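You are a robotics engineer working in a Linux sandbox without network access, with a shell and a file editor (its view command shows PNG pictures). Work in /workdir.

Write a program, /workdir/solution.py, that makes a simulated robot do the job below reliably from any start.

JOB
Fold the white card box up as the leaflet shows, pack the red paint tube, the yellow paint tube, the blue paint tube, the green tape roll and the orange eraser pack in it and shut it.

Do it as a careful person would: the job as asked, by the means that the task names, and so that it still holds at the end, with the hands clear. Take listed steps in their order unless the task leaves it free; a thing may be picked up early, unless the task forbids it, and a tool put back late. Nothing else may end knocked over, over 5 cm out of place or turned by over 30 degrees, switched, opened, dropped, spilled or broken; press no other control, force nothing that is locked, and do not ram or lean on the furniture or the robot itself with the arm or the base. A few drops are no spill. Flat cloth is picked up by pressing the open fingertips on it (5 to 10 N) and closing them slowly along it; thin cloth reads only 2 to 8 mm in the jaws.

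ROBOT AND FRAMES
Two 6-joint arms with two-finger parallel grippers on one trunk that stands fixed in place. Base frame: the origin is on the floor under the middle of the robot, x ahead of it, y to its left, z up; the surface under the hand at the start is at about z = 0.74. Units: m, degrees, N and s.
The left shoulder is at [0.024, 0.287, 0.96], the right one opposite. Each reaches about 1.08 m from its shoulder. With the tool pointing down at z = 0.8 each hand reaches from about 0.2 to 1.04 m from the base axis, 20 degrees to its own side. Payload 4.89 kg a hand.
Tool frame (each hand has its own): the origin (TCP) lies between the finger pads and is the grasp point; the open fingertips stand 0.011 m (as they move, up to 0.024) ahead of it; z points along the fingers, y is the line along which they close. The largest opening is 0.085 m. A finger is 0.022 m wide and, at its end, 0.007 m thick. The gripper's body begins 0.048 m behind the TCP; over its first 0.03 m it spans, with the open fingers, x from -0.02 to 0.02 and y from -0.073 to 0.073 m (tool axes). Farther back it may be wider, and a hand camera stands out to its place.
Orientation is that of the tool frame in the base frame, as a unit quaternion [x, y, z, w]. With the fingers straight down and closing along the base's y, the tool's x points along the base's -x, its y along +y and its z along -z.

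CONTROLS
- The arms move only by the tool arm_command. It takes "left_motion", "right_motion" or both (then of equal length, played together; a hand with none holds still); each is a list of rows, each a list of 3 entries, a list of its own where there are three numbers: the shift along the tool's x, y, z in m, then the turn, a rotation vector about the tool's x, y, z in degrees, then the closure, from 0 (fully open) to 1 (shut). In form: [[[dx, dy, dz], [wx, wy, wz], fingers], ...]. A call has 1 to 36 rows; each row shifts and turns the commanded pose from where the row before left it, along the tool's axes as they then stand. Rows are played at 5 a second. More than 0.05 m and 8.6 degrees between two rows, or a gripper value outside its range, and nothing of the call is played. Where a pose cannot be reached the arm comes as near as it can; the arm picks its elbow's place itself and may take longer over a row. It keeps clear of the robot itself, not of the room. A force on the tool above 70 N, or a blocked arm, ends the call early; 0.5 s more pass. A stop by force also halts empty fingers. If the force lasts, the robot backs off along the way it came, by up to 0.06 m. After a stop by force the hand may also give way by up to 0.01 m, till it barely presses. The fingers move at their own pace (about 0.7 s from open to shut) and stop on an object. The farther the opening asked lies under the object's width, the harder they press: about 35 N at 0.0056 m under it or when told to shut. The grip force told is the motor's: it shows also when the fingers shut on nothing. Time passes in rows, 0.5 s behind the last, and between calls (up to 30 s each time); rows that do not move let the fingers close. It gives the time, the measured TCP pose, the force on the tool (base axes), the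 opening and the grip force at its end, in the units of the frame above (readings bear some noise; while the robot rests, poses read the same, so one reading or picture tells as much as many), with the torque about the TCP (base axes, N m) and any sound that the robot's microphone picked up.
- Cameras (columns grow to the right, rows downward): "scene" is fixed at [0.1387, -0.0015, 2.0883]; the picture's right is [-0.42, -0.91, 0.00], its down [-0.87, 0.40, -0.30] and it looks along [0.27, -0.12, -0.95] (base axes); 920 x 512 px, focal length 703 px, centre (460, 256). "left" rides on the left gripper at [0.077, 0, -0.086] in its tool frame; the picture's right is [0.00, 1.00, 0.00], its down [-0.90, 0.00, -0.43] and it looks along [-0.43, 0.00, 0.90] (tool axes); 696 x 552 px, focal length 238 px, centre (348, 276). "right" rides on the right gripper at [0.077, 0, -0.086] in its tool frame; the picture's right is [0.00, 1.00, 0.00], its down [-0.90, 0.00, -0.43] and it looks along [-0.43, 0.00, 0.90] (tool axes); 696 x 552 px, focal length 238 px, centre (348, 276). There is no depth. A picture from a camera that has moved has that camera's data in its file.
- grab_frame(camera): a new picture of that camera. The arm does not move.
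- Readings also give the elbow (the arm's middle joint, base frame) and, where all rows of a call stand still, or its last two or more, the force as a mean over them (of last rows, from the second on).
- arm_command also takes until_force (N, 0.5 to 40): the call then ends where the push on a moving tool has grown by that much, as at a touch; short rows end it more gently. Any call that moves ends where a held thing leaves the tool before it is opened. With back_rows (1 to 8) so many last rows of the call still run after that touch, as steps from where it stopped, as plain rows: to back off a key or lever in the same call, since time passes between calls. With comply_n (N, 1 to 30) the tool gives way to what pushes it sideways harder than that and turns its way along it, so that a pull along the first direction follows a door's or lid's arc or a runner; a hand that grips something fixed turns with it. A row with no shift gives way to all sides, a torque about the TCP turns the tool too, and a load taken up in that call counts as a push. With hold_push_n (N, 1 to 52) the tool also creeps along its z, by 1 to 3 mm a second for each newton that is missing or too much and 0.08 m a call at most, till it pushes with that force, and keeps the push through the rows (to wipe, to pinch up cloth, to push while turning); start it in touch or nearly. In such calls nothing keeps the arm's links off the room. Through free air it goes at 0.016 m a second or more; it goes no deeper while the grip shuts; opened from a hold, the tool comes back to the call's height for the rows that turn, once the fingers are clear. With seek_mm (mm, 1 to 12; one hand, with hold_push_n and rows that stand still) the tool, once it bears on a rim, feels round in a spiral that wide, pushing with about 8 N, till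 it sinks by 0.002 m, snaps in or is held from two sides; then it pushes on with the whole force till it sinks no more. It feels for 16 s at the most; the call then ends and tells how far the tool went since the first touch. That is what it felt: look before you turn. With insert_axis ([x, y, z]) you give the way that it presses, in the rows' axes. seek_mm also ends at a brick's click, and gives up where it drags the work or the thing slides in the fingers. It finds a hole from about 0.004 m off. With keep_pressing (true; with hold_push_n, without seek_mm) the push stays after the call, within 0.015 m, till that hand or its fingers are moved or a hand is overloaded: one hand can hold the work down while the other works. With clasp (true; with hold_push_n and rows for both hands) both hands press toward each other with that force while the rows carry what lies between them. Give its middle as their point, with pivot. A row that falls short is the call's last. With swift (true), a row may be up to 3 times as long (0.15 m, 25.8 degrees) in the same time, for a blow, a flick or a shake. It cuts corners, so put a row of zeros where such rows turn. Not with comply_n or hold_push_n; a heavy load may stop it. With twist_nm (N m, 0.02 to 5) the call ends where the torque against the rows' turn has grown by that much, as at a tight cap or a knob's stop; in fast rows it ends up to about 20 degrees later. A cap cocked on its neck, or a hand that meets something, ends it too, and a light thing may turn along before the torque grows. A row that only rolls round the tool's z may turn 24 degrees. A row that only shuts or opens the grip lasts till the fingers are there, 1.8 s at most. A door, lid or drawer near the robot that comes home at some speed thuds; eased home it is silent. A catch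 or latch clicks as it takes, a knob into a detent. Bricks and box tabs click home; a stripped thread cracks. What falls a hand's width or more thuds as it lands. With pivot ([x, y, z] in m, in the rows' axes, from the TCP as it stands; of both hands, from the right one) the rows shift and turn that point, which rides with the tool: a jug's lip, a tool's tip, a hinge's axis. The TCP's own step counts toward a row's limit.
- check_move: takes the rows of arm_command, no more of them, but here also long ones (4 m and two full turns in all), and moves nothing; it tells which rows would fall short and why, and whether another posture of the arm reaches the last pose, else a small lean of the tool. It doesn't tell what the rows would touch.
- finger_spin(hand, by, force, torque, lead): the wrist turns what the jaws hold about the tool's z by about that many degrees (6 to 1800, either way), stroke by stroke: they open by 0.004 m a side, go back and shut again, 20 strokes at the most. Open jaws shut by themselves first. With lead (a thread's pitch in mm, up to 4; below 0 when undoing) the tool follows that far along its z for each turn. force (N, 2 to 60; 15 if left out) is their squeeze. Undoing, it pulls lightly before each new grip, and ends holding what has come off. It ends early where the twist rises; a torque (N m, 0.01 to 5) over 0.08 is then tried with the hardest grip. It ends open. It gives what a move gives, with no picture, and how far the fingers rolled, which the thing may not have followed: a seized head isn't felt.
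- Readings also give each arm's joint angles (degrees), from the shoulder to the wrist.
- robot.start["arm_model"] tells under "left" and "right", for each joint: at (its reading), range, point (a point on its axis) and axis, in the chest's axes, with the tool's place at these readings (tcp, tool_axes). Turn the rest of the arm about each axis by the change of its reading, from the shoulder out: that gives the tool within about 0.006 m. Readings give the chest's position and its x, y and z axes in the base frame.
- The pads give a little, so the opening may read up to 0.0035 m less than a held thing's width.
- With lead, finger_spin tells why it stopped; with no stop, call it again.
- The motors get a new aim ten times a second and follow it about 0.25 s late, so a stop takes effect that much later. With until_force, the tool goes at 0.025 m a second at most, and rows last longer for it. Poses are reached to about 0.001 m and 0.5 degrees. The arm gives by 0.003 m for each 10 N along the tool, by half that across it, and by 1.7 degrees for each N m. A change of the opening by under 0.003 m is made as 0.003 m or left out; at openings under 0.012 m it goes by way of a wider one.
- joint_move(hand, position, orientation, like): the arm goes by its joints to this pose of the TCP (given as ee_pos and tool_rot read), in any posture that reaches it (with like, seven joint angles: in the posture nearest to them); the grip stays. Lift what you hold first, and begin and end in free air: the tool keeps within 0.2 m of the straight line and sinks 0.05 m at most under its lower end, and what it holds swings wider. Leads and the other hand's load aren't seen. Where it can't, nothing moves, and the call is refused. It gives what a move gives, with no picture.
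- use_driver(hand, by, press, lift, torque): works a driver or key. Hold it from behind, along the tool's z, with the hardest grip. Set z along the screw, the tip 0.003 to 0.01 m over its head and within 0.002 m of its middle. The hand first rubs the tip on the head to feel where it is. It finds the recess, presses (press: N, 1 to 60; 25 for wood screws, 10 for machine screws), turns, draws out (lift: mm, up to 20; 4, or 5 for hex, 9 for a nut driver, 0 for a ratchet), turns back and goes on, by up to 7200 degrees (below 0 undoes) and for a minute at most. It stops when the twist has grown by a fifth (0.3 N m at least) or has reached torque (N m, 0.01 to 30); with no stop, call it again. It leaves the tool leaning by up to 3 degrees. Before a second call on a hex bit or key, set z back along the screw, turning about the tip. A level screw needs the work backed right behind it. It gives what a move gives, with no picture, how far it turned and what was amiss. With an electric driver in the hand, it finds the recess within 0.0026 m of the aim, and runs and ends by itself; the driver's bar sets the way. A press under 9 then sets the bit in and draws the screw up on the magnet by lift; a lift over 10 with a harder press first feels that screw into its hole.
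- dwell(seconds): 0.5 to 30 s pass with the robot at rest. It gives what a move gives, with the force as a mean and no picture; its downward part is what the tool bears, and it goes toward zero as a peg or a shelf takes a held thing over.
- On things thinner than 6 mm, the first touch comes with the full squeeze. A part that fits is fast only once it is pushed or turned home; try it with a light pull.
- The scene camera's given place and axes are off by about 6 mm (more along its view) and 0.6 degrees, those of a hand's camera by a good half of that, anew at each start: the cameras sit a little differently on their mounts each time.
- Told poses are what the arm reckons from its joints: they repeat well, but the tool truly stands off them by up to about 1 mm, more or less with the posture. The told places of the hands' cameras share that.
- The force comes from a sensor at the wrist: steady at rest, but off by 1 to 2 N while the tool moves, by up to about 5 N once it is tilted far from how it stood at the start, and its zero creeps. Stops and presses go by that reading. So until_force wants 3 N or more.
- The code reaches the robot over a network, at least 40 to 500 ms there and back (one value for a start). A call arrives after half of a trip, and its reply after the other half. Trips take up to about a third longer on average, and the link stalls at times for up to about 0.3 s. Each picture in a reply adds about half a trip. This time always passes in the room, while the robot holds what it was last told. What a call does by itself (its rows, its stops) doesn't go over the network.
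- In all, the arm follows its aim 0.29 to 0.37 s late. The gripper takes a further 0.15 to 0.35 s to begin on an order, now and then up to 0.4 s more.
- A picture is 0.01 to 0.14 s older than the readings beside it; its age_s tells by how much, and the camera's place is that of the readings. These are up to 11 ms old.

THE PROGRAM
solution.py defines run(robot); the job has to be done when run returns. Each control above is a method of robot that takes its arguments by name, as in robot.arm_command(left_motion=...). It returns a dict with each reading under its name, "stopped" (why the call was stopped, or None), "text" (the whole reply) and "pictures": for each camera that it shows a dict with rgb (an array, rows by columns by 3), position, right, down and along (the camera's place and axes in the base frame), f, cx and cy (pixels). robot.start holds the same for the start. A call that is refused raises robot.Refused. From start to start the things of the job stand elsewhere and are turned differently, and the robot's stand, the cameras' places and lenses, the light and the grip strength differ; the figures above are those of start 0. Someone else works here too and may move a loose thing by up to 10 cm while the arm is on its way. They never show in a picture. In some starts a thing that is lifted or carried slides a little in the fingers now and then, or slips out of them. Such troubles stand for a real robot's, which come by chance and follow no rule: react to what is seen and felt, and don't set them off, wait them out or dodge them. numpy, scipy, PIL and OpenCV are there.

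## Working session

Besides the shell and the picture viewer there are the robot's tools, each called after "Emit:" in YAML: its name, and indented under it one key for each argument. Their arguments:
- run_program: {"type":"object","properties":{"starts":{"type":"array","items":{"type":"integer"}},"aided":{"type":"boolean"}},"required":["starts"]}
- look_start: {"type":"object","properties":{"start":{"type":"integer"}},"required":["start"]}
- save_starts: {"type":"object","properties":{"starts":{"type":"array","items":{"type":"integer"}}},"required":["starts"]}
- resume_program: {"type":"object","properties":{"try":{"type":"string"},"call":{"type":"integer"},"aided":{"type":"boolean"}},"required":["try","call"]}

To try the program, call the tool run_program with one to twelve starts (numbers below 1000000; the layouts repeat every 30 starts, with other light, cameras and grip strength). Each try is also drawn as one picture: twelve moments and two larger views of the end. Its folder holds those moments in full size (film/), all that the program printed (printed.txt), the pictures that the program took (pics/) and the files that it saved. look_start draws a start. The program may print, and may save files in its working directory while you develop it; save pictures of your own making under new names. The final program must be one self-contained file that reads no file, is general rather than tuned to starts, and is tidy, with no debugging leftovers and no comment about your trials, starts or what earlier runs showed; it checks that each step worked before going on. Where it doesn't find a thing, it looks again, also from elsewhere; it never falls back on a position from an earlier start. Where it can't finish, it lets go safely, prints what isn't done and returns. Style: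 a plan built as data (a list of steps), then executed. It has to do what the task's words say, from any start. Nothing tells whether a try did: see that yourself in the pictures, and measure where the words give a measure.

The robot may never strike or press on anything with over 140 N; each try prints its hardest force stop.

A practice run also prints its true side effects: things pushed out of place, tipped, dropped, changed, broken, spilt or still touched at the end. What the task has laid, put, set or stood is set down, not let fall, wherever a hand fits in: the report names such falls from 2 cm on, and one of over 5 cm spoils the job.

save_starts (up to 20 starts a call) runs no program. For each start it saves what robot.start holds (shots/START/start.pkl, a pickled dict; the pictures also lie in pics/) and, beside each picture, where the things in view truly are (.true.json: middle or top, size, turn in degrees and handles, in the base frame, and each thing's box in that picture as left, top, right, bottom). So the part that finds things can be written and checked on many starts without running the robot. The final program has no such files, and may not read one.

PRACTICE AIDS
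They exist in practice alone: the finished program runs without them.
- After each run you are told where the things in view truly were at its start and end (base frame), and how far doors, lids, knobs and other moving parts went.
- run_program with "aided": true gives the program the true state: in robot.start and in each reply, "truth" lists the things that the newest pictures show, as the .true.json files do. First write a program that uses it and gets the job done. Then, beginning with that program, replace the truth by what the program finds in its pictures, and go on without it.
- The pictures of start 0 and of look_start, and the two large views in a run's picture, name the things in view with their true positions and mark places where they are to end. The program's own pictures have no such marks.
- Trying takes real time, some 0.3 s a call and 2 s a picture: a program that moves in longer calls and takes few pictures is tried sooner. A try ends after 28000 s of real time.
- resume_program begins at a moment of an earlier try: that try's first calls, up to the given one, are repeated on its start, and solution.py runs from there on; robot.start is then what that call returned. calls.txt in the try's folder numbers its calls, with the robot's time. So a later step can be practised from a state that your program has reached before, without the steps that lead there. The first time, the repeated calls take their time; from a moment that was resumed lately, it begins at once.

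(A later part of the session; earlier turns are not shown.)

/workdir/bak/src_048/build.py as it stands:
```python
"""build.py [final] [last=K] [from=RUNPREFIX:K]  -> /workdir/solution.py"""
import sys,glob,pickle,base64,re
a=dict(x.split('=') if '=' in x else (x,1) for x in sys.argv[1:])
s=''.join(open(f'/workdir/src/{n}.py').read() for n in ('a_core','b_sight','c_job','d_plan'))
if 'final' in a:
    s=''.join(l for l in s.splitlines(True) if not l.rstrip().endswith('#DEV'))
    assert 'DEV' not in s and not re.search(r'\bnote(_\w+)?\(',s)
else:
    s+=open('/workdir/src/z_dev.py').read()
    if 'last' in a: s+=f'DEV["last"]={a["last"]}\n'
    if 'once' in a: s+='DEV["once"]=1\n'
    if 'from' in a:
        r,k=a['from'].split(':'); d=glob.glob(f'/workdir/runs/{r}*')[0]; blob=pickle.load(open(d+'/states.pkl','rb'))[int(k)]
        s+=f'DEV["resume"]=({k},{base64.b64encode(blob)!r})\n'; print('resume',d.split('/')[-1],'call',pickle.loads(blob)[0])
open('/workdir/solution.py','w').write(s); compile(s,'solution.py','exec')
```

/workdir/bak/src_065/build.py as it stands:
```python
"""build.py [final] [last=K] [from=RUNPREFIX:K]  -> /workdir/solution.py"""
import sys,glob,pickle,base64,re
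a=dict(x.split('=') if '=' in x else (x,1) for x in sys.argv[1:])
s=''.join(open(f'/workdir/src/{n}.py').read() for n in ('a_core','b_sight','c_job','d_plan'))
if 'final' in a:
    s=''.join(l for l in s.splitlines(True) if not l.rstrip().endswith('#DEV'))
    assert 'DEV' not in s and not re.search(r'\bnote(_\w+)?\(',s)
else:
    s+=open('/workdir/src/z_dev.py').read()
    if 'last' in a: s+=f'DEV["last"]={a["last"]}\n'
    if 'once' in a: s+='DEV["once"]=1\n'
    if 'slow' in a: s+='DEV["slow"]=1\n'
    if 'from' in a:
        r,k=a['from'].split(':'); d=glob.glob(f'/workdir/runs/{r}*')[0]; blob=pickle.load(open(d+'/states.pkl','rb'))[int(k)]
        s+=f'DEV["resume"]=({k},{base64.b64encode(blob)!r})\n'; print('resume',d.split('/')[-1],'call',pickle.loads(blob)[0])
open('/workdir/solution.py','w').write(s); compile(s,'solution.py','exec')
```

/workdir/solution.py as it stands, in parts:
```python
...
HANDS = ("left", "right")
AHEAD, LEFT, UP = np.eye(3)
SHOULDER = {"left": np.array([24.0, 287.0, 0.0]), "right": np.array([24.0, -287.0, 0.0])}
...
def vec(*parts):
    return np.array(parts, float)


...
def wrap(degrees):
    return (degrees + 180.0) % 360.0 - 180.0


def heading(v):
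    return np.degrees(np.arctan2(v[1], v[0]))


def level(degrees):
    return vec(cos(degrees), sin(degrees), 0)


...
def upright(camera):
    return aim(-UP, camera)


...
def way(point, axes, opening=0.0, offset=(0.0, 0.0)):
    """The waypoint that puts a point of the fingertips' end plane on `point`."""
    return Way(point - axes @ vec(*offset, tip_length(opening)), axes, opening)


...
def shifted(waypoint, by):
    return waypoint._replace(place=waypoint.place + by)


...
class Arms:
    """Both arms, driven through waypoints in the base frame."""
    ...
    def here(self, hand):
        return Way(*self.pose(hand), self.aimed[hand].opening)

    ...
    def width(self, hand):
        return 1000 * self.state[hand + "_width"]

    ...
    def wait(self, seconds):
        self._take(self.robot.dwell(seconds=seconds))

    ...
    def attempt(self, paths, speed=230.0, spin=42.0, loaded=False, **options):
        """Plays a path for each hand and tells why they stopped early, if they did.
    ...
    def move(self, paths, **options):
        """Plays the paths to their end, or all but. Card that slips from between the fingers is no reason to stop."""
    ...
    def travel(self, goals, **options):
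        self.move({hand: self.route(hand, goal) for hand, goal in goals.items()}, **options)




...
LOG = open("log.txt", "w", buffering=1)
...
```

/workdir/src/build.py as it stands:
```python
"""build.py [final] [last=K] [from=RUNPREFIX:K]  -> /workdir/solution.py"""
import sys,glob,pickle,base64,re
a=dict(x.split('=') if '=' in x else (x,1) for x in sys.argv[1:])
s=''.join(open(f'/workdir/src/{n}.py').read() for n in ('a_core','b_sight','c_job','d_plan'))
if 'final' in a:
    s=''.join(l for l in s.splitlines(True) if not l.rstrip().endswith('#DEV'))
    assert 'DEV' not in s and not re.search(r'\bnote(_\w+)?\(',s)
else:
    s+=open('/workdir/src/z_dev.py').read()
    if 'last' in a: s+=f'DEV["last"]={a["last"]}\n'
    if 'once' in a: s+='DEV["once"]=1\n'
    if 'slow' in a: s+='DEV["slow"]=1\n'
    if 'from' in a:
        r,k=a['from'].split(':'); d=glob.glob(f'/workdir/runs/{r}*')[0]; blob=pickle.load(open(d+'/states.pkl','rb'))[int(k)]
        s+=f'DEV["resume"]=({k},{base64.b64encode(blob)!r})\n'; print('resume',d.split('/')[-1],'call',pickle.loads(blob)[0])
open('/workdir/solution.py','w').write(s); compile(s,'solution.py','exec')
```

View /workdir/pics/m.png

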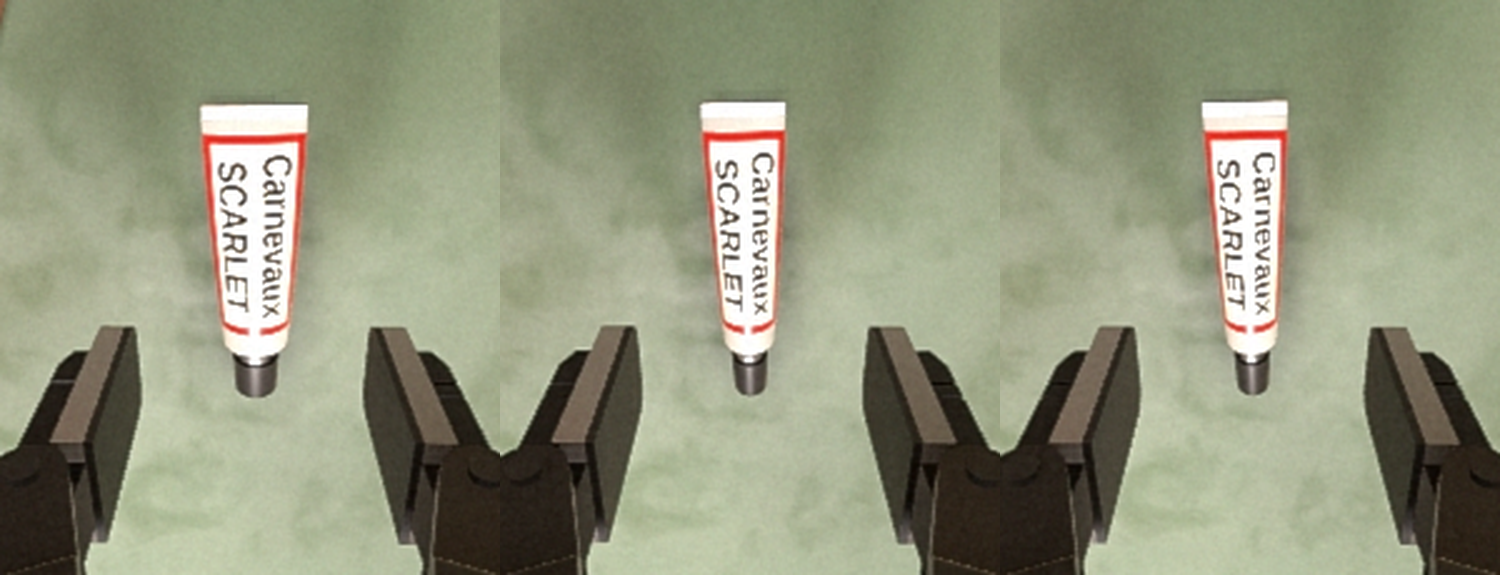

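```bash
cd /workdir; cat dev/x_grip.py | tail -40; for d in runs/06[5-9]_* runs/07[02]_*; do echo -n "$(basename $d) full:"; grep -h "taken" $d/log.txt | awk '{printf "%s ", $NF}' | cut -c1-30 | tr '\n' ' '; echo -n " tubes: "; grep -h gripped $d/log.txt | grep -E "w2[0-9]\." | awk '{printf "%s/%s ", $(NF-1), $NF}'; echo; done
```

```text
def run(robot):
    arms = Arms(robot)
    T = {t["name"]: t for t in robot.start["truth"]}
    for name, ask in (("red paint tube", 22), ("yellow paint tube", 23), ("blue paint tube", 24), ("red paint tube", 22.5), ("yellow paint tube", 22), ("blue paint tube", 21.5)):
        hand = "left"
        w = 49
        for k in range(2):
            t = T[name]; p = vec(t["centre"][0] * 1000, t["centre"][1] * 1000, 740)
            home = heading(SHOULDER[hand] - p)
            yaw = min((t["yaw"], t["yaw"] + 180), key=lambda y: abs(wrap(y - home)))
            over = lambda h, o=w: way(p + h * UP, upright(level(yaw)), o)
            arms.travel({hand: over(120 - 60 * k)})
            T.update({t["name"]: t for t in arms.state["truth"]})
        arms.move({hand: [over(30)]}); arms.move({hand: [over(4.5)]}, speed=50)
        g = arms.here(hand)._replace(opening=ask)
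        arms.move({hand: [g] * 6}); a = arms.width(hand), arms.state[hand + "_finger_force"]
        s = arms.attempt({hand: [shifted(g, 65 * UP), shifted(g, vec(0, -100, 65)), shifted(g, 65 * UP)]}, speed=160)
        t = {t["name"]: t for t in arms.state["truth"]}.get(name, t)
        print(name[:3], ask, "w%.1f f%.1f" % a, "w%.1f f%.1f" % (arms.width(hand), arms.state[hand + "_finger_force"]), s and s[:40], t["foot_top_z"], t["tilt"])
        arms.attempt({hand: [shifted(g, 10 * UP), g]}, speed=80)
        arms.move({hand: [g._replace(opening=w)] * 5 + [over(120)]})
        T.update({t["name"]: t for t in arms.state["truth"]})
065_start0 full:30.8 29.9 30.5 29.9 29.8 29.3   tubes: w24.1/11.2 w24.8/12.7 w24.8/10.6 w24.1/8.4 w24.8/12.1 
065_start10 full:32.0 31.5 31.6 31.7   tubes: w24.4/8.5 w24.0/5.0 w24.4/6.4 w24.9/7.4 
065_start16 full:21.0 20.9 20.6 21.5 21.1 21.5   tubes: w24.8/5.1 w24.8/5.6 w24.8/5.0 w24.8/6.0 
065_start2 full:29.3 29.3 30.5 30.9 30.8 30.9   tubes: w24.7/8.3 w24.7/6.6 w24.7/8.8 w24.7/7.9 
065_start24 full:17.5 16.8 17.0 16.0 16.6 16.9   tubes: w25.1/6.0 w25.1/6.4 w25.1/5.8 w24.8/4.9 w24.8/6.0 
065_start29 full: tubes: w24.3/10.2 
066_start24 full:16.2   tubes: 
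067_start24 full:16.2 16.3 16.5 16.0 16.9   tubes: 
068_start11 full:23.1 23.1 23.4 23.4 22.5   tubes: w24.9/9.8 w24.9/7.8 w24.9/7.7 w24.9/9.4 w24.3/8.8 w24.9/8.0 
068_start12 full:38.8 38.9 39.1 38.8 38.8   tubes: w24.5/9.2 w24.5/8.9 w24.8/8.9 w24.5/9.7 
068_start13 full:19.8 19.8 20.2 20.1 19.6   tubes: w25.0/4.7 w25.0/4.9 w25.7/6.8 w25.0/5.7 
068_start14 full: tubes: 
068_start29 full:32.5 31.7 31.8 31.8 31.8   tubes: w25.0/10.4 w25.0/11.0 w24.3/9.9 w24.0/10.2 
068_start9 full:24.8 25.2 25.4 24.5 24.8   tubes: w25.2/8.2 w24.4/5.7 w24.8/8.3 w24.8/9.4 
069_start14 full:23.0 22.1 21.3 23.0 23.4 23.3   tubes: w24.8/5.7 w24.8/5.5 w24.8/6.4 
069_start19 full:39.0 38.5 38.9 38.5 38.5   tubes: w24.3/10.6 w24.3/10.3 w24.7/12.3 w24.7/11.8 
069_start20 full:31.2 30.5 30.7 30.5 30.1   tubes: w24.8/8.4 w24.4/6.7 w24.8/6.0 
069_start21 full:22.0 21.9 22.2 22.5 22.1   tubes: w25.0/9.0 w21.8/0.0 w24.3/8.4 w25.0/7.6 w25.0/9.1 w25.0/7.4 w24.3/7.0 w25.0/7.5 
069_start22 full:32.1 31.8 32.2 31.8 31.6   tubes: w24.8/5.9 w21.2/0.0 w24.8/8.7 w24.8/8.6 w24.8/7.9 
069_start26 full: tubes: 
070_start26 full:22.8 23.1 22.8 23.2 23.4   tubes: w24.8/5.5 w24.8/7.1 w24.8/6.1 w24.8/7.3 
070_start31 full:17.8 17.3 17.1 17.5 16.7   tubes: w24.8/3.8 w24.8/4.6 w24.8/5.1 w24.8/5.8 
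070_start33 full:21.7 21.7 22.0 22.4 22.5   tubes: w24.5/8.5 w24.8/7.6 w24.8/7.3 w24.5/5.3 w24.8/7.2 w24.8/7.5 
070_start34 full:34.6 34.7 34.9 33.9 34.7   tubes: w24.8/9.8 w21.6/0.0 w24.8/8.6 w24.8/9.4 w24.8/9.3 
070_start35 full:28.2 27.8 27.7 28.5 27.5   tubes: w24.5/7.9 w24.5/6.8 w24.5/7.8 w24.8/6.8 
070_start36 full: tubes: 
070_start37 full:20.2 20.1 19.6 20.1 19.4   tubes: w24.8/7.2 w24.8/6.4 w24.8/6.8 w24.8/6.2 w24.8/6.5 
072_start36 full:32.4 32.6 33.5 32.9 33.2   tubes: w21.6/0.0 w21.6/0.0 w21.3/0.1 w21.3/0.2 
072_start38 full:33.3 32.7 32.3 32.3 32.4   tubes: w24.9/9.5 w24.9/10.3 w24.3/9.6 w24.9/8.7 
072_start45 full:22.0 22.2 21.8 22.3 21.5   tubes: w24.8/6.8 w24.8/6.7 w24.8/7.8 w24.8/6.9 
072_start47 full:26.9 26.9 27.0 26.8 26.3   tubes: w21.6/0.0 w24.8/6.9 w24.8/7.0 w24.8/7.6 w24.8/7.3 w24.8/6.0 
072_start48 full:27.3 26.2 26.7 26.8 26.6   tubes: w23.9/10.2 w24.3/9.6 w23.9/9.8 
072_start53 full:35.8 35.6 35.3 35.4 35.2   tubes: w24.8/8.2 w24.8/10.2 w24.8/9.0 w24.8/9.4 
```

```bash
cd /workdir; python3 src/build.py >/dev/null; cat >> solution.py <<'E'

def run(robot):
    arms = Arms(robot); hand = "left"
    T = {t["name"]: t for t in robot.start["truth"]}
    arms.move({h: [arms.here(h)._replace(opening=0)] * 8 for h in HANDS})
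    print("full", [arms.state[h + "_finger_force"] for h in HANDS], file=LOG)
    for name, wide in (("yellow paint tube", 49), ("red paint tube", 29), ("blue paint tube", 29)):
        w = 49
        for k in range(2):
            t = T[name]; p = vec(t["centre"][0] * 1000, t["centre"][1] * 1000, 740)
            home = heading(SHOULDER[hand] - p)
            yaw = min((t["yaw"], t["yaw"] + 180), key=lambda y: abs(wrap(y - home)))
            over = lambda h, o=w: way(p + h * UP, upright(level(yaw)), o)
            arms.travel({hand: over(120 - 60 * k)})
            T.update({t["name"]: t for t in arms.state["truth"]})
        arms.move({hand: [over(30)]}); arms.move({hand: [over(4.5)]}, speed=50)
        g = arms.here(hand); out = []
        for ask in np.arange(24.5, 15, -0.6):
            arms.attempt({hand: [g._replace(opening=wide)] * 5})
            s = arms.attempt({hand: [g._replace(opening=ask)] * 6})
            a = arms.width(hand), arms.state[hand + "_finger_force"]
            out.append("%.1f:w%.1f/%.1f%s" % (ask, *a, "!" if s else ""))
            if a[0] < 23.0: break
        print(name[:3], wide, " ".join(out), file=LOG)
        arms.attempt({hand: [g._replace(opening=w)] * 5 + [over(120)]})
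        T.update({t["name"]: t for t in arms.state["truth"]})
E
cp solution.py dev/x_grip2.py
```

```text
(no output)
```

Emit:
run_program:
  starts: [36,31,19,47]
  aided: true

```text
start 36: the program ran to its end; ended at 74 s after 40 calls; force stops 0; side effects: kit red broken; kit blue broken; picture: runs/073_start36/film.png
truly, at the start (base frame, m): white card box middle [0.495, 0.14, 0.741], turned -104.0 degrees; red paint tube middle [0.381, 0.356, 0.75], turned -67.0 degrees; white card box inside top [0.497, 0.14, 0.743], turned -104.0 degrees; yellow paint tube middle [0.682, 0.32, 0.75], turned -71.0 degrees; blue paint tube middle [0.601, 0.427, 0.75], turned 3.0 degrees; green tape roll middle [0.359, -0.057, 0.749], turned 152.0 degrees; orange eraser pack middle [0.449, -0.129, 0.749], turned -76.0 degrees; brass post bar middle [0.592, 0.512, 0.778], turned -90.0 degrees; white card box right back ear middle [0.556, 0.003, 0.741], turned to 0.0 degrees (shut 90.0, open 0.0); white card box right lid wing middle [0.646, -0.008, 0.741], turned to 0.0 degrees (shut 90.0, open 0.0); leather washer middle [0.535, 0.512, 0.758], turned 90.0 degrees; white card box right side middle [0.467, 0.025, 0.741], turned to 0.0 degrees (shut 90.0, open 0.0); leather washer middle [0.485, 0.512, 0.758], turned 90.0 degrees; white card box lid middle [0.669, 0.099, 0.741], turned to -0.0 degrees (shut 90.0, open 0.0); white card box back wall middle [0.584, 0.119, 0.741], turned to -0.0 degrees (shut 90.0, open 0.0); fittings board middle [0.495, 0.512, 0.749], turned -90.0 degrees
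truly, at the end (base frame, m): white card box middle [0.495, 0.14, 0.741], turned -104.0 degrees; red paint tube middle [0.382, 0.356, 0.75], turned -68.0 degrees; white card box inside top [0.497, 0.14, 0.743], turned -104.0 degrees; yellow paint tube middle [0.757, 0.268, 0.75], turned -56.0 degrees; blue paint tube middle [0.602, 0.427, 0.75], turned 3.0 degrees; green tape roll middle [0.359, -0.057, 0.749], turned 152.0 degrees; orange eraser pack middle [0.449, -0.129, 0.749], turned -76.0 degrees; brass post bar middle [0.592, 0.512, 0.778], turned -90.0 degrees; leather washer middle [0.535, 0.512, 0.758], turned 90.0 degrees; leather washer middle [0.485, 0.512, 0.758], turned 90.0 degrees; fittings board middle [0.495, 0.512, 0.749], turned -90.0 degrees; brass thumb nut middle [0.435, 0.512, 0.754], turned 90.0 degrees; white card box left side middle [0.523, 0.256, 0.741], turned to 0.0 degrees (shut 90.0, open 0.0); white card box left back ear middle [0.612, 0.235, 0.741], turned to 0.0 degrees (shut 90.0, open 0.0); white card box right back ear middle [0.556, 0.003, 0.741], turned to 0.0 degrees (shut 90.0, open 0.0); white card box right lid wing middle [0.646, -0.008, 0.741], turned to 0.0 degrees (shut 90.0, open 0.0)
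truly, parts that move: white card box right back ear turns from 90 (shut) to 0 (open) degrees: 0 at the start, 0 to 0 on the way, 0 at the end; white card box right lid wing turns from 90 (shut) to 0 (open) degrees: 0 at the start, 0 to 0 on the way, 0 at the end; white card box right side turns from 90 (shut) to 0 (open) degrees: 0 at the start, 0 to 0 on the way, 0 at the end; white card box lid turns from 90 (shut) to 0 (open) degrees: -0 at the start, -0 to -0 on the way, -0 at the end; white card box back wall turns from 90 (shut) to 0 (open) degrees: -0 at the start, -0 to -0 on the way, -0 at the end; white card box left back ear turns from 90 (shut) to 0 (open) degrees: 0 at the start, 0 to 0 on the way, 0 at the end; white card box left lid wing turns from 90 (shut) to 0 (open) degrees: 0 at the start, 0 to 0 on the way, 0 at the end; white card box left side turns from 90 (shut) to 0 (open) degrees: 0 at the start, 0 to 0 on the way, 0 at the end

start 31: the program ran to its end; ended at 117 s after 60 calls; force stops 0; side effects: kit yellow broken; picture: runs/073_start31/film.png
truly, at the start (base frame, m): white card box middle [0.63, -0.017, 0.741], turned -91.0 degrees; red paint tube middle [0.558, 0.167, 0.75], turned -161.0 degrees; white card box inside top [0.631, -0.017, 0.743], turned -91.0 degrees; yellow paint tube middle [0.579, 0.262, 0.75], turned 31.0 degrees; blue paint tube middle [0.79, 0.311, 0.75], turned 148.0 degrees; green tape roll middle [0.501, -0.303, 0.749], turned -47.0 degrees; orange eraser pack middle [0.605, -0.234, 0.749], turned 153.0 degrees; brass post bar middle [0.692, 0.412, 0.778], turned -90.0 degrees; leather washer middle [0.635, 0.412, 0.758], turned 90.0 degrees; leather washer middle [0.585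, 0.412, 0.758], turned 90.0 degrees; fittings board middle [0.595, 0.412, 0.749], turned -90.0 degrees; brass thumb nut middle [0.535, 0.412, 0.754], turned 90.0 degrees; white card box right front ear middle [0.534, -0.135, 0.741], turned to -0.0 degrees (shut 90.0, open 0.0); white card box right side middle [0.628, -0.136, 0.741], turned to 0.0 degrees (shut 90.0, open 0.0); white card box left back ear middle [0.722, 0.101, 0.741], turned to 0.0 degrees (shut 90.0, open 0.0); white card box left side middle [0.631, 0.102, 0.741], turned to 0.0 degrees (shut 90.0, open 0.0)
truly, at the end (base frame, m): white card box middle [0.63, -0.017, 0.741], turned -91.0 degrees; red paint tube middle [0.629, 0.178, 0.75], turned -160.0 degrees; white card box inside top [0.631, -0.017, 0.743], turned -91.0 degrees; yellow paint tube middle [0.579, 0.262, 0.75], turned 30.0 degrees; blue paint tube middle [0.789, 0.312, 0.75], turned 146.0 degrees; green tape roll middle [0.501, -0.303, 0.749], turned -47.0 degrees; orange eraser pack middle [0.605, -0.234, 0.749], turned 153.0 degrees; brass post bar middle [0.692, 0.412, 0.778], turned -90.0 degrees; leather washer middle [0.635, 0.412, 0.758], turned 90.0 degrees; fittings board middle [0.595, 0.412, 0.749], turned -90.0 degrees; leather washer middle [0.585, 0.412, 0.758], turned 90.0 degrees; white card box left back ear middle [0.722, 0.101, 0.741], turned to 0.0 degrees (shut 90.0, open 0.0); white card box left lid wing middle [0.812, 0.09, 0.741], turned to 0.0 degrees (shut 90.0, open 0.0); pink journal section middle [0.737, 0.555, 0.756], turned -90.0 degrees; white card box left side middle [0.631, 0.102, 0.741], turned to 0.0 degrees (shut 90.0, open 0.0); brass thumb nut middle [0.535, 0.412, 0.754], turned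 90.0 degrees
truly, parts that move: white card box right front ear turns from 90 (shut) to 0 (open) degrees: -0 at the start, -0 to -0 on the way, -0 at the end; white card box right side turns from 90 (shut) to 0 (open) degrees: 0 at the start, 0 to 0 on the way, 0 at the end; white card box left back ear turns from 90 (shut) to 0 (open) degrees: 0 at the start, 0 to 0 on the way, 0 at the end; white card box left side turns from 90 (shut) to 0 (open) degrees: 0 at the start, 0 to 0 on the way, 0 at the end; white card box left front ear turns from 90 (shut) to 0 (open) degrees: -0 at the start, -0 to -0 on the way, -0 at the end; white card box front wall turns from 90 (shut) to 0 (open) degrees: -0 at the start, -0 to -0 on the way, -0 at the end; white card box wall top turns from 90 (shut) to 0 (open) degrees: -0 at the start, -0 to -0 on the way, -0 at the end; white card box inner wall turns from 90 (shut) to 0 (open) degrees: 0 at the start, 0 to 0 on the way, 0 at the end

start 19: the program ran to its end; ended at 76 s after 36 calls; force stops 0; side effects: kit red broken; kit yellow broken; kit blue broken; picture: runs/073_start19/film.png
truly, at the start (base frame, m): white card box middle [0.466, 0.011, 0.741], turned -90.0 degrees; red paint tube middle [0.434, 0.276, 0.75], turned -10.0 degrees; white card box inside top [0.468, 0.011, 0.743], turned -90.0 degrees; yellow paint tube middle [0.552, 0.228, 0.75], turned 53.0 degrees; blue paint tube middle [0.672, 0.232, 0.75], turned -8.0 degrees; green tape roll middle [0.529, -0.261, 0.749], turned 114.0 degrees; orange eraser pack middle [0.444, -0.219, 0.749], turned 91.0 degrees; white card box right back ear middle [0.556, -0.109, 0.741], turned to 0.0 degrees (shut 90.0, open 0.0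); white card box right side middle [0.465, -0.108, 0.741], turned to 0.0 degrees (shut 90.0, open 0.0); leather washer middle [0.485, 0.412, 0.758], turned 90.0 degrees; white card box right lid wing middle [0.646, -0.099, 0.741], turned to 0.0 degrees (shut 90.0, open 0.0); leather washer middle [0.535, 0.412, 0.758], turned 90.0 degrees; brass thumb nut middle [0.435, 0.412, 0.754], turned 90.0 degrees; brass post bar middle [0.592, 0.412, 0.778], turned -90.0 degrees; fittings board middle [0.495, 0.412, 0.749], turned -90.0 degrees; white card box right front ear middle [0.371, -0.108, 0.741], turned to -0.0 degrees (shut 90.0, open 0.0)
truly, at the end (base frame, m): white card box middle [0.466, 0.011, 0.741], turned -90.0 degrees; red paint tube middle [0.434, 0.277, 0.75], turned -12.0 degrees; white card box inside top [0.468, 0.011, 0.743], turned -90.0 degrees; yellow paint tube middle [0.553, 0.228, 0.75], turned 53.0 degrees; blue paint tube middle [0.672, 0.232, 0.75], turned -8.0 degrees; green tape roll middle [0.529, -0.261, 0.749], turned 114.0 degrees; orange eraser pack middle [0.444, -0.219, 0.749], turned 91.0 degrees; white card box left lid wing middle [0.648, 0.119, 0.741], turned to 0.0 degrees (shut 90.0, open 0.0); white card box left back ear middle [0.558, 0.129, 0.741], turned to 0.0 degrees (shut 90.0, open 0.0); brass post bar middle [0.592, 0.412, 0.778], turned -90.0 degrees; leather washer middle [0.535, 0.412, 0.758], turned 90.0 degrees; white card box lid middle [0.644, 0.01, 0.741], turned to -0.0 degrees (shut 90.0, open 0.0); white card box lid flap middle [0.726, 0.01, 0.741], turned to 0.0 degrees (shut 90.0, open 0.0); white card box left side middle [0.467, 0.13, 0.741], turned to 0.0 degrees (shut 90.0, open 0.0); leather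 washer middle [0.485, 0.412, 0.758], turned 90.0 degrees; fittings board middle [0.495, 0.412, 0.749], turned -90.0 degrees
truly, parts that move: white card box right back ear turns from 90 (shut) to 0 (open) degrees: 0 at the start, 0 to 0 on the way, 0 at the end; white card box right side turns from 90 (shut) to 0 (open) degrees: 0 at the start, 0 to 0 on the way, 0 at the end; white card box right lid wing turns from 90 (shut) to 0 (open) degrees: 0 at the start, 0 to 0 on the way, 0 at the end; white card box right front ear turns from 90 (shut) to 0 (open) degrees: -0 at the start, -0 to -0 on the way, -0 at the end; white card box left back ear turns from 90 (shut) to 0 (open) degrees: 0 at the start, 0 to 0 on the way, 0 at the end; white card box left side turns from 90 (shut) to 0 (open) degrees: 0 at the start, 0 to 0 on the way, 0 at the end; white card box left lid wing turns from 90 (shut) to 0 (open) degrees: 0 at the start, 0 to 0 on the way, 0 at the end; white card box left front ear turns from 90 (shut) to 0 (open) degrees: -0 at the start, -0 to -0 on the way, -0 at the end

start 47: the program ran to its end; ended at 118 s after 64 calls; force stops 0; side effects: kit red broken; picture: runs/073_start47/film.png
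truly, at the start (base frame, m): white card box middle [0.543, -0.002, 0.741], turned -119.0 degrees; red paint tube middle [0.499, 0.32, 0.75], turned -172.0 degrees; white card box inside top [0.545, -0.002, 0.743], turned -119.0 degrees; yellow paint tube middle [0.692, 0.276, 0.75], turned -41.0 degrees; blue paint tube middle [0.384, 0.198, 0.75], turned -176.0 degrees; green tape roll middle [0.358, -0.198, 0.749], turned 57.0 degrees; orange eraser pack middle [0.508, -0.241, 0.749], turned -175.0 degrees; white card box right back ear middle [0.564, -0.15, 0.741], turned to 0.0 degrees (shut 90.0, open 0.0); white card box right lid wing middle [0.647, -0.185, 0.741], turned to 0.0 degrees (shut 90.0, open 0.0); white card box right side middle [0.485, -0.105, 0.741], turned to 0.0 degrees (shut 90.0, open 0.0); white card box back wall middle [0.623, -0.047, 0.741], turned to -0.0 degrees (shut 90.0, open 0.0); white card box lid middle [0.698, -0.089, 0.741], turned to -0.0 degrees (shut 90.0, open 0.0); brass post bar middle [0.592, 0.412, 0.778], turned -90.0 degrees; white card box lid flap middle [0.77, -0.129, 0.741], turned to 0.0 degrees (shut 90.0, open 0.0); white card box right front ear middle [0.403, -0.059, 0.741], turned to -0.0 degrees (shut 90.0, open 0.0); leather washer middle [0.535, 0.412, 0.758], turned 90.0 degrees
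truly, at the end (base frame, m): white card box middle [0.543, -0.002, 0.741], turned -119.0 degrees; red paint tube middle [0.5, 0.32, 0.75], turned -171.0 degrees; white card box inside top [0.545, -0.002, 0.743], turned -119.0 degrees; yellow paint tube middle [0.692, 0.276, 0.75], turned -42.0 degrees; blue paint tube middle [0.384, 0.198, 0.75], turned -176.0 degrees; green tape roll middle [0.358, -0.198, 0.749], turned 57.0 degrees; orange eraser pack middle [0.508, -0.241, 0.749], turned -175.0 degrees; white card box inner wall middle [0.418, 0.069, 0.741], turned to 0.0 degrees (shut 90.0, open 0.0); white card box left front ear middle [0.519, 0.148, 0.741], turned to -0.0 degrees (shut 90.0, open 0.0); white card box wall top middle [0.441, 0.056, 0.741], turned to -0.0 degrees (shut 90.0, open 0.0); white card box front wall middle [0.463, 0.044, 0.741], turned to -0.0 degrees (shut 90.0, open 0.0); white card box right back ear middle [0.564, -0.15, 0.741], turned to 0.0 degrees (shut 90.0, open 0.0); white card box right lid wing middle [0.647, -0.185, 0.741], turned to 0.0 degrees (shut 90.0, open 0.0); brass thumb nut middle [0.385, 0.412, 0.754], turned 90.0 degrees; brass thumb nut middle [0.435, 0.412, 0.754], turned 90.0 degrees; leather washer middle [0.485, 0.412, 0.758], turned 90.0 degrees
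truly, parts that move: white card box right back ear turns from 90 (shut) to 0 (open) degrees: 0 at the start, 0 to 0 on the way, 0 at the end; white card box right lid wing turns from 90 (shut) to 0 (open) degrees: 0 at the start, 0 to 0 on the way, 0 at the end; white card box right side turns from 90 (shut) to 0 (open) degrees: 0 at the start, 0 to 0 on the way, 0 at the end; white card box back wall turns from 90 (shut) to 0 (open) degrees: -0 at the start, -0 to -0 on the way, -0 at the end; white card box lid turns from 90 (shut) to 0 (open) degrees: -0 at the start, -0 to -0 on the way, -0 at the end; white card box lid flap turns from 90 (shut) to 0 (open) degrees: 0 at the start, 0 to 0 on the way, 0 at the end; white card box right front ear turns from 90 (shut) to 0 (open) degrees: -0 at the start, -0 to -0 on the way, -0 at the end; white card box left side turns from 90 (shut) to 0 (open) degrees: 0 at the start, 0 to 0 on the way, 0 at the end
```

```bash
cd /workdir; for d in runs/073_*; do echo $d; cat $d/log.txt; done
```

```text
runs/073_start19
full [24.5, 33.5]
yel 49 24.5:w25.1/1.5 23.9:w25.1/2.6 23.3:w21.7/29.4
red 29 24.5:w25.1/1.3 23.9:w27.0/0.0! 23.3:w22.8/0.1
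blu 29 24.5:w25.1/1.5 23.9:w23.9/0.1! 23.3:w23.2/0.1 22.7:w22.0/0.1
runs/073_start31
full [17.7, 17.5]
yel 49 24.5:w25.2/0.5 23.9:w24.8/0.5! 23.3:w23.8/0.1 22.7:w22.3/0.0
red 29 24.5:w24.5/0.1 23.9:w23.8/0.1 23.3:w23.8/0.0 22.7:w22.3/0.1
blu 29 24.5:w25.2/1.0 23.9:w25.2/2.0 23.3:w25.2/2.8 22.7:w25.2/4.3 22.1:w25.2/4.4 21.5:w25.2/5.9 20.9:w25.2/8.6 20.3:w24.8/8.9 19.7:w24.8/10.0 19.1:w24.5/10.5 18.5:w24.5/10.6 17.9:w23.8/11.3 17.3:w23.0/12.0 16.7:w22.7/12.0
runs/073_start36
full [30.6, 28.0]
yel 49 24.5:w24.0/0.0 23.9:w24.0/0.1 23.3:w23.1/0.0 22.7:w23.1/0.1 22.1:w21.9/0.0
red 29 24.5:w25.2/2.0 23.9:w25.2/2.6 23.3:w21.6/26.4!
blu 29 24.5:w25.2/1.3 23.9:w25.2/2.4 23.3:w31.2/1.7! 22.7:w22.8/0.0
runs/073_start47
full [25.1, 25.9]
yel 49 24.5:w25.3/1.9 23.9:w25.3/2.5 23.3:w25.3/3.0 22.7:w25.3/5.1 22.1:w24.8/5.9 21.5:w24.8/6.2 20.9:w24.8/7.9 20.3:w24.4/8.9 19.7:w23.7/10.0 19.1:w22.8/10.0
red 29 24.5:w25.3/0.7 23.9:w25.3/1.9 23.3:w23.2/0.0! 22.7:w22.3/0.1
blu 29 24.5:w25.3/1.5 23.9:w25.3/3.1 23.3:w23.7/0.5! 22.7:w23.7/1.9 22.1:w23.7/2.8 21.5:w23.7/5.1 20.9:w23.7/6.1 20.3:w23.7/5.3 19.7:w23.2/8.7 19.1:w22.8/10.7
```

```bash
cd /workdir; python3 src/build.py >/dev/null; cat >> solution.py <<'E'

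def run(robot):
    arms = Arms(robot)
    T = {t["name"]: t for t in robot.start["truth"]}
    def goto(hand, name, w):
        for k in range(3):
            t = T[name]; p = vec(t["centre"][0] * 1000, t["centre"][1] * 1000, 740)
            home = heading(SHOULDER[hand] - p)
            yaw = min((t["yaw"], t["yaw"] + 180), key=lambda y: abs(wrap(y - home)))
            over = lambda h, o=w: way(p + h * UP, upright(level(yaw)), o)
            arms.travel({hand: over((120, 60, 30)[k])})
            T.update({t["name"]: t for t in arms.state["truth"]})
        arms.move({hand: [over(4.5)]}, speed=50)
        return arms.here(hand)
    def trial(hand, g, ask, rows=1, n=8):
        arms.attempt({hand: [g] * 3})
        t0 = arms.state["time"]; s = arms.attempt({hand: [g._replace(opening=ask)] * rows}); out = ["t%.1f" % (arms.state["time"] - t0), s and s[:18] or ""]
        for _ in range(n):
            out.append("%.1f/%.1f" % (arms.width(hand), arms.state[hand + "_finger_force"])); arms.wait(0.5)
        print(hand[0], ask, "r%d" % rows, *out, file=LOG)
    g = goto("right", "orange eraser pack", 56)
    for rows in (1, 6):
        for ask in (35.5, 35, 34.5, 34, 33.5, 33, 32.5, 32, 31):
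            trial("right", g, ask, rows)
    arms.attempt({"right": [g] * 3 + [shifted(g, 120 * UP)]})
    g = goto("left", "red paint tube", 49)
    for ask in [21.7] * 10 + [20.8] * 6: trial("left", g, ask, 6, 4)
    arms.attempt({"left": [g] * 3 + [shifted(g, 120 * UP)]})
    g = goto("left", "blue paint tube", 49)
    for ask in [21.7] * 6 + [22.3] * 4 + [22.9] * 4: trial("left", g, ask, 1, 6)
E
cp solution.py dev/x_grip3.py
```

```text
(no output)
```

Emit:
run_program:
  starts: [36]
  aided: true

```text
start 36: the program ran to its end; ended at 510 s after 402 calls; force stops 0; side effects: kit red broken; kit blue broken; picture: runs/074_start36/film.png
truly, at the start (base frame, m): white card box middle [0.495, 0.14, 0.741], turned -104.0 degrees; red paint tube middle [0.381, 0.356, 0.75], turned -67.0 degrees; white card box inside top [0.497, 0.14, 0.743], turned -104.0 degrees; yellow paint tube middle [0.682, 0.32, 0.75], turned -71.0 degrees; blue paint tube middle [0.601, 0.427, 0.75], turned 3.0 degrees; green tape roll middle [0.359, -0.057, 0.749], turned 152.0 degrees; orange eraser pack middle [0.449, -0.129, 0.749], turned -76.0 degrees; brass post bar middle [0.592, 0.512, 0.778], turned -90.0 degrees; white card box right back ear middle [0.556, 0.003, 0.741], turned to 0.0 degrees (shut 90.0, open 0.0); white card box right lid wing middle [0.646, -0.008, 0.741], turned to 0.0 degrees (shut 90.0, open 0.0); leather washer middle [0.535, 0.512, 0.758], turned 90.0 degrees; white card box right side middle [0.467, 0.025, 0.741], turned to 0.0 degrees (shut 90.0, open 0.0); leather washer middle [0.485, 0.512, 0.758], turned 90.0 degrees; white card box lid middle [0.669, 0.099, 0.741], turned to -0.0 degrees (shut 90.0, open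 0.0); white card box back wall middle [0.584, 0.119, 0.741], turned to -0.0 degrees (shut 90.0, open 0.0); fittings board middle [0.495, 0.512, 0.749], turned -90.0 degrees
truly, at the end (base frame, m): white card box middle [0.495, 0.14, 0.741], turned -104.0 degrees; red paint tube middle [0.382, 0.356, 0.75], turned -68.0 degrees; white card box inside top [0.497, 0.14, 0.743], turned -104.0 degrees; yellow paint tube middle [0.682, 0.32, 0.75], turned -71.0 degrees; blue paint tube middle [0.601, 0.426, 0.75], turned 5.0 degrees; green tape roll middle [0.359, -0.057, 0.749], turned 152.0 degrees; orange eraser pack middle [0.448, -0.126, 0.749], turned -76.0 degrees; brass post bar middle [0.592, 0.512, 0.778], turned -90.0 degrees; leather washer middle [0.535, 0.512, 0.758], turned 90.0 degrees; fittings board middle [0.495, 0.512, 0.749], turned -90.0 degrees; leather washer middle [0.485, 0.512, 0.758], turned 90.0 degrees; brass thumb nut middle [0.435, 0.512, 0.754], turned 90.0 degrees; white card box left side middle [0.523, 0.256, 0.741], turned to 0.0 degrees (shut 90.0, open 0.0); white card box left back ear middle [0.612, 0.235, 0.741], turned to 0.0 degrees (shut 90.0, open 0.0); white card box right side middle [0.467, 0.025, 0.741], turned to 0.0 degrees (shut 90.0, open 0.0); white card box right back ear middle [0.556, 0.003, 0.741], turned to 0.0 degrees (shut 90.0, open 0.0)
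truly, parts that move: white card box right back ear turns from 90 (shut) to 0 (open) degrees: 0 at the start, 0 to 0 on the way, 0 at the end; white card box right lid wing turns from 90 (shut) to 0 (open) degrees: 0 at the start, 0 to 0 on the way, 0 at the end; white card box right side turns from 90 (shut) to 0 (open) degrees: 0 at the start, 0 to 0 on the way, 0 at the end; white card box lid turns from 90 (shut) to 0 (open) degrees: -0 at the start, -0 to -0 on the way, -0 at the end; white card box back wall turns from 90 (shut) to 0 (open) degrees: -0 at the start, -0 to -0 on the way, -0 at the end; white card box right front ear turns from 90 (shut) to 0 (open) degrees: -0 at the start, -0 to -0 on the way, -0 at the end; white card box left front ear turns from 90 (shut) to 0 (open) degrees: -0 at the start, -0 to -0 on the way, -0 at the end; white card box left side turns from 90 (shut) to 0 (open) degrees: 0 at the start, 0 to 0 on the way, 0 at the end
```

```bash
cd /workdir; cat runs/074_*/log.txt
```

```text
r 35.5 r1 t1.3  36.0/1.3 36.0/1.5 36.0/1.6 36.0/1.4 36.0/1.4 36.0/0.8 36.0/1.0 36.0/1.5
r 35 r1 t1.3  36.0/3.0 36.0/2.9 36.0/2.7 36.0/3.0 36.0/2.6 36.0/2.8 36.0/2.8 36.0/3.9
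r 34.5 r1 t1.6  35.7/4.1 35.7/4.6 35.7/5.2 35.7/5.0 35.7/5.3 35.7/5.1 35.7/5.0 35.7/4.8
r 34 r1 t1.5  35.7/6.9 35.7/8.3 35.7/8.0 35.7/7.8 35.7/7.8 35.7/8.1 35.7/7.8 35.7/7.9
r 33.5 r1 t1.5  35.7/7.5 35.7/7.2 35.7/7.1 35.7/7.6 35.7/7.7 35.7/6.8 35.7/8.1 35.7/7.8
r 33 r1 t1.5  35.7/10.7 35.7/10.3 35.7/9.7 35.7/10.7 35.7/10.4 35.7/9.8 35.7/10.4 35.7/10.6
r 32.5 r1 t1.5  35.7/14.4 35.7/14.2 35.7/14.2 35.7/13.9 35.7/14.3 35.7/14.4 35.7/13.8 35.7/13.7
r 32 r1 t1.5  35.7/18.5 35.7/17.6 35.7/17.3 35.7/17.4 35.7/17.5 35.7/17.4 35.7/17.1 35.7/17.5
r 31 r1 t1.5  35.1/22.1 35.1/21.4 35.1/21.4 35.1/21.1 35.1/21.3 35.1/21.2 35.1/21.2 35.1/22.2
r 35.5 r6 t1.9  36.0/0.9 36.0/1.2 36.0/1.0 36.0/0.7 36.0/1.1 36.0/1.5 36.0/1.0 36.0/1.7
r 35 r6 t1.9  36.0/2.7 36.0/2.8 36.0/3.0 36.0/3.1 36.0/2.4 36.0/3.0 36.0/3.5 36.0/2.9
r 34.5 r6 t2.9 stopped in row 6 ( 35.7/3.5 35.7/5.1 35.7/5.1 35.7/5.5 35.7/4.5 35.7/5.5 35.7/5.4 35.7/5.5
r 34 r6 t1.8  35.7/9.4 35.7/9.7 35.7/9.2 35.7/8.9 35.7/9.3 35.7/9.1 35.7/9.2 35.7/9.9
r 33.5 r6 t1.9  35.7/7.5 35.7/7.3 35.7/7.4 35.7/7.7 35.7/7.5 35.7/7.7 35.7/7.9 35.7/7.7
r 33 r6 t1.9  35.7/13.0 35.7/13.0 35.7/12.9 35.7/12.5 35.7/13.1 35.7/12.7 35.7/12.7 35.7/13.2
r 32.5 r6 t1.9  35.7/13.6 35.7/13.3 35.7/12.8 35.7/12.9 35.7/13.2 35.7/12.8 35.7/13.5 35.7/13.5
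r 32 r6 t1.9  35.7/17.0 35.7/17.2 35.7/17.3 35.7/17.4 35.7/17.4 35.7/17.6 35.7/18.0 35.7/17.8
r 31 r6 t2.5  35.1/21.4 35.1/21.4 35.1/21.2 35.1/21.9 35.1/21.5 35.1/21.3 35.1/20.7 35.1/20.9
l 21.7 r6 t2.5  23.7/6.5 23.7/6.1 23.7/6.2 23.7/7.1
l 21.7 r6 t2.5  23.7/9.0 23.7/8.6 23.7/8.7 23.7/9.2
l 21.7 r6 t2.3  23.7/9.0 23.7/9.5 23.7/9.5 23.7/9.8
l 21.7 r6 t2.5 stopped in row 6 ( 19.5/24.0 21.3/0.1 21.3/0.0 21.3/0.0
l 21.7 r6 t2.5  21.3/0.0 21.3/0.0 21.3/0.0 21.3/0.0
l 21.7 r6 t2.3  21.3/0.1 21.3/0.0 21.3/0.1 21.3/0.0
l 21.7 r6 t2.3  21.3/0.0 21.3/0.1 21.3/0.0 21.3/0.0
l 21.7 r6 t2.3  21.3/0.2 21.3/0.0 21.3/0.1 21.3/0.1
l 21.7 r6 t2.3  21.3/0.1 21.3/0.0 21.3/0.0 21.3/0.1
l 21.7 r6 t2.3  21.3/0.1 21.3/0.1 21.3/0.1 21.3/0.0
l 20.8 r6 t2.5  20.4/0.0 20.4/0.0 20.4/0.1 20.4/0.1
l 20.8 r6 t2.5  20.4/0.2 20.4/0.1 20.4/0.0 20.4/0.1
l 20.8 r6 t2.5  20.4/0.0 20.4/0.0 20.4/0.0 20.4/0.1
l 20.8 r6 t2.3  20.4/0.1 20.4/0.1 20.4/0.0 20.4/0.1
l 20.8 r6 t2.5  20.4/0.1 20.4/0.2 20.4/0.1 20.4/0.1
l 20.8 r6 t2.5  20.4/0.0 20.4/0.2 20.4/0.1 20.4/0.0
l 21.7 r1 t2.1  24.3/9.0 24.3/8.7 24.3/9.3 24.3/8.6 24.3/9.3 24.3/9.1
l 21.7 r1 t1.5  24.3/7.7 24.3/7.6 24.3/7.9 24.3/7.8 24.3/7.8 24.3/7.5
l 21.7 r1 t1.3  24.3/7.1 24.3/7.5 24.3/7.1 24.3/7.5 24.3/7.0 24.3/7.6
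l 21.7 r1 t1.5  24.3/8.3 24.3/8.2 24.3/7.8 24.3/8.0 24.3/8.0 24.3/7.8
l 21.7 r1 t1.5  24.3/7.0 24.3/6.6 24.3/7.5 24.3/7.3 24.3/7.8 24.3/7.5
l 21.7 r1 t1.5  24.3/7.5 24.3/7.3 24.3/6.9 24.3/8.1 24.3/7.3 24.3/7.4
l 22.3 r1 t2.3 stopped in row 1 ( 22.5/0.1 22.5/0.2 22.5/0.3 22.5/0.1 22.5/0.2 22.5/0.2
l 22.3 r1 t1.5  22.5/0.0 22.5/0.1 22.5/0.0 22.5/0.1 22.5/0.1 22.5/0.1
l 22.3 r1 t1.5  22.5/0.1 22.5/0.0 22.5/0.1 22.5/0.1 22.5/0.2 22.5/0.1
l 22.3 r1 t1.5  22.5/0.1 22.5/0.0 22.5/0.1 22.5/0.1 22.5/0.0 22.5/0.2
l 22.9 r1 t1.5  22.5/0.1 22.5/0.1 22.5/0.0 22.5/0.1 22.5/0.0 22.5/0.1
l 22.9 r1 t1.5  22.5/0.0 22.5/0.0 22.5/0.0 22.5/0.1 22.5/0.1 22.5/0.1
l 22.9 r1 t1.5  22.8/0.1 22.8/0.0 22.8/0.0 22.8/0.0 22.8/0.0 22.8/0.0
l 22.9 r1 t1.5  22.8/0.0 22.8/0.1 22.8/0.0 22.8/0.1 22.8/0.0 22.8/0.1
```

```bash
cd /workdir; python3 src/build.py >/dev/null; cat >> solution.py <<'E'

def run(robot):
    arms = Arms(robot)
    T = {t["name"]: t for t in robot.start["truth"]}
    def goto(hand, name, w):
        for k in range(3):
            t = T[name]; p = vec(t["centre"][0] * 1000, t["centre"][1] * 1000, 740)
            home = heading(SHOULDER[hand] - p)
            yaw = min((t["yaw"], t["yaw"] + 180), key=lambda y: abs(wrap(y - home)))
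            over = lambda h, o=w: way(p + h * UP, upright(level(yaw)), o)
            arms.travel({hand: over((120, 60, 30)[k])})
            T.update({t["name"]: t for t in arms.state["truth"]})
        arms.move({hand: [over(7)]}, speed=50)
        return arms.here(hand)
    h = "right"
    g = goto(h, "orange eraser pack", 56)
    r = robot.check_move(right_motion=[[[0, 0, 0], [0, 0, 0], 0.3]]); print(list(r), file=LOG)
    r = robot.grab_frame(camera=h); print(list(r), file=LOG)
    def count(label, ways, n=16, **kw):
        out = []
        for _ in range(n):
            arms.attempt({h: [g] * 3})
            t0 = arms.state["time"]; s = arms.attempt({h: ways}, **kw)
            out.append("%.1f%s:%.1f/%.0f" % (arms.state["time"] - t0, "!" if s else "", arms.width(h), arms.state[h + "_finger_force"]))
        print(label, *out, file=LOG)
    for ask in (34.4, 33.8):
        c = g._replace(opening=ask)
        count(f"still6 {ask}", [c] * 6)
        count(f"still14 {ask}", [c] * 14)
        count(f"moving14 {ask}", [shifted(c, -0.2 * k * UP) for k in range(1, 15)])
    for ask in (33.3, 32.8):
        count(f"still14 {ask}", [g._replace(opening=ask)] * 14)
    for _ in range(8):
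        arms.attempt({h: [g] * 3})
        t0 = arms.state["time"]; arms.attempt({h: [shifted(g._replace(opening=34.2), -1.0 * UP)]}); out = []
        for _ in range(14):
            r = robot.grab_frame(camera=h)
            out.append("%.2f:%.1f/%.0f" % (r.get("time", t0) - t0, 1000 * r.get(h + "_width", 0), r.get(h + "_finger_force", 0)))
        print("poll", *out, file=LOG)
E
cp solution.py dev/x_grip4.py
```

```text
(no output)
```

Emit:
run_program:
  starts: [36]
  aided: true

```text
start 36: the program ran to its end; ended at 627 s after 390 calls; force stops 0; side effects: kit putty is still touched; picture: runs/075_start36/film.png
truly, at the start (base frame, m): white card box middle [0.495, 0.14, 0.741], turned -104.0 degrees; red paint tube middle [0.381, 0.356, 0.75], turned -67.0 degrees; white card box inside top [0.497, 0.14, 0.743], turned -104.0 degrees; yellow paint tube middle [0.682, 0.32, 0.75], turned -71.0 degrees; blue paint tube middle [0.601, 0.427, 0.75], turned 3.0 degrees; green tape roll middle [0.359, -0.057, 0.749], turned 152.0 degrees; orange eraser pack middle [0.449, -0.129, 0.749], turned -76.0 degrees; brass post bar middle [0.592, 0.512, 0.778], turned -90.0 degrees; white card box right back ear middle [0.556, 0.003, 0.741], turned to 0.0 degrees (shut 90.0, open 0.0); white card box right lid wing middle [0.646, -0.008, 0.741], turned to 0.0 degrees (shut 90.0, open 0.0); leather washer middle [0.535, 0.512, 0.758], turned 90.0 degrees; white card box right side middle [0.467, 0.025, 0.741], turned to 0.0 degrees (shut 90.0, open 0.0); leather washer middle [0.485, 0.512, 0.758], turned 90.0 degrees; white card box lid middle [0.669, 0.099, 0.741], turned to -0.0 degrees (shut 90.0, open 0.0); white card box back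 wall middle [0.584, 0.119, 0.741], turned to -0.0 degrees (shut 90.0, open 0.0); fittings board middle [0.495, 0.512, 0.749], turned -90.0 degrees
truly, at the end (base frame, m): white card box middle [0.495, 0.14, 0.741], turned -104.0 degrees; red paint tube middle [0.381, 0.356, 0.75], turned -67.0 degrees; white card box inside top [0.497, 0.14, 0.743], turned -104.0 degrees; yellow paint tube middle [0.682, 0.32, 0.75], turned -71.0 degrees; blue paint tube middle [0.601, 0.427, 0.75], turned 3.0 degrees; green tape roll middle [0.359, -0.057, 0.749], turned 152.0 degrees; orange eraser pack middle [0.449, -0.131, 0.749], turned -76.0 degrees; white card box right side middle [0.467, 0.025, 0.741], turned to 0.0 degrees (shut 90.0, open 0.0); white card box right back ear middle [0.556, 0.003, 0.741], turned to 0.0 degrees (shut 90.0, open 0.0); white card box right front ear middle [0.376, 0.047, 0.741], turned to -0.0 degrees (shut 90.0, open 0.0); white card box right lid wing middle [0.646, -0.008, 0.741], turned to 0.0 degrees (shut 90.0, open 0.0); brass post bar middle [0.592, 0.512, 0.778], turned -90.0 degrees; leather washer middle [0.535, 0.512, 0.758], turned 90.0 degrees; leather washer middle [0.485, 0.512, 0.758], turned 90.0 degrees; white card box back wall middle [0.584, 0.119, 0.741], turned to -0.0 degrees (shut 90.0, open 0.0); fittings board middle [0.495, 0.512, 0.749], turned -90.0 degrees
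truly, parts that move: white card box right back ear turns from 90 (shut) to 0 (open) degrees: 0 at the start, 0 to 0 on the way, 0 at the end; white card box right lid wing turns from 90 (shut) to 0 (open) degrees: 0 at the start, 0 to 0 on the way, 0 at the end; white card box right side turns from 90 (shut) to 0 (open) degrees: 0 at the start, 0 to 0 on the way, 0 at the end; white card box lid turns from 90 (shut) to 0 (open) degrees: -0 at the start, -0 to -0 on the way, -0 at the end; white card box back wall turns from 90 (shut) to 0 (open) degrees: -0 at the start, -0 to -0 on the way, -0 at the end; white card box right front ear turns from 90 (shut) to 0 (open) degrees: -0 at the start, -0 to -0 on the way, -0 at the end
```

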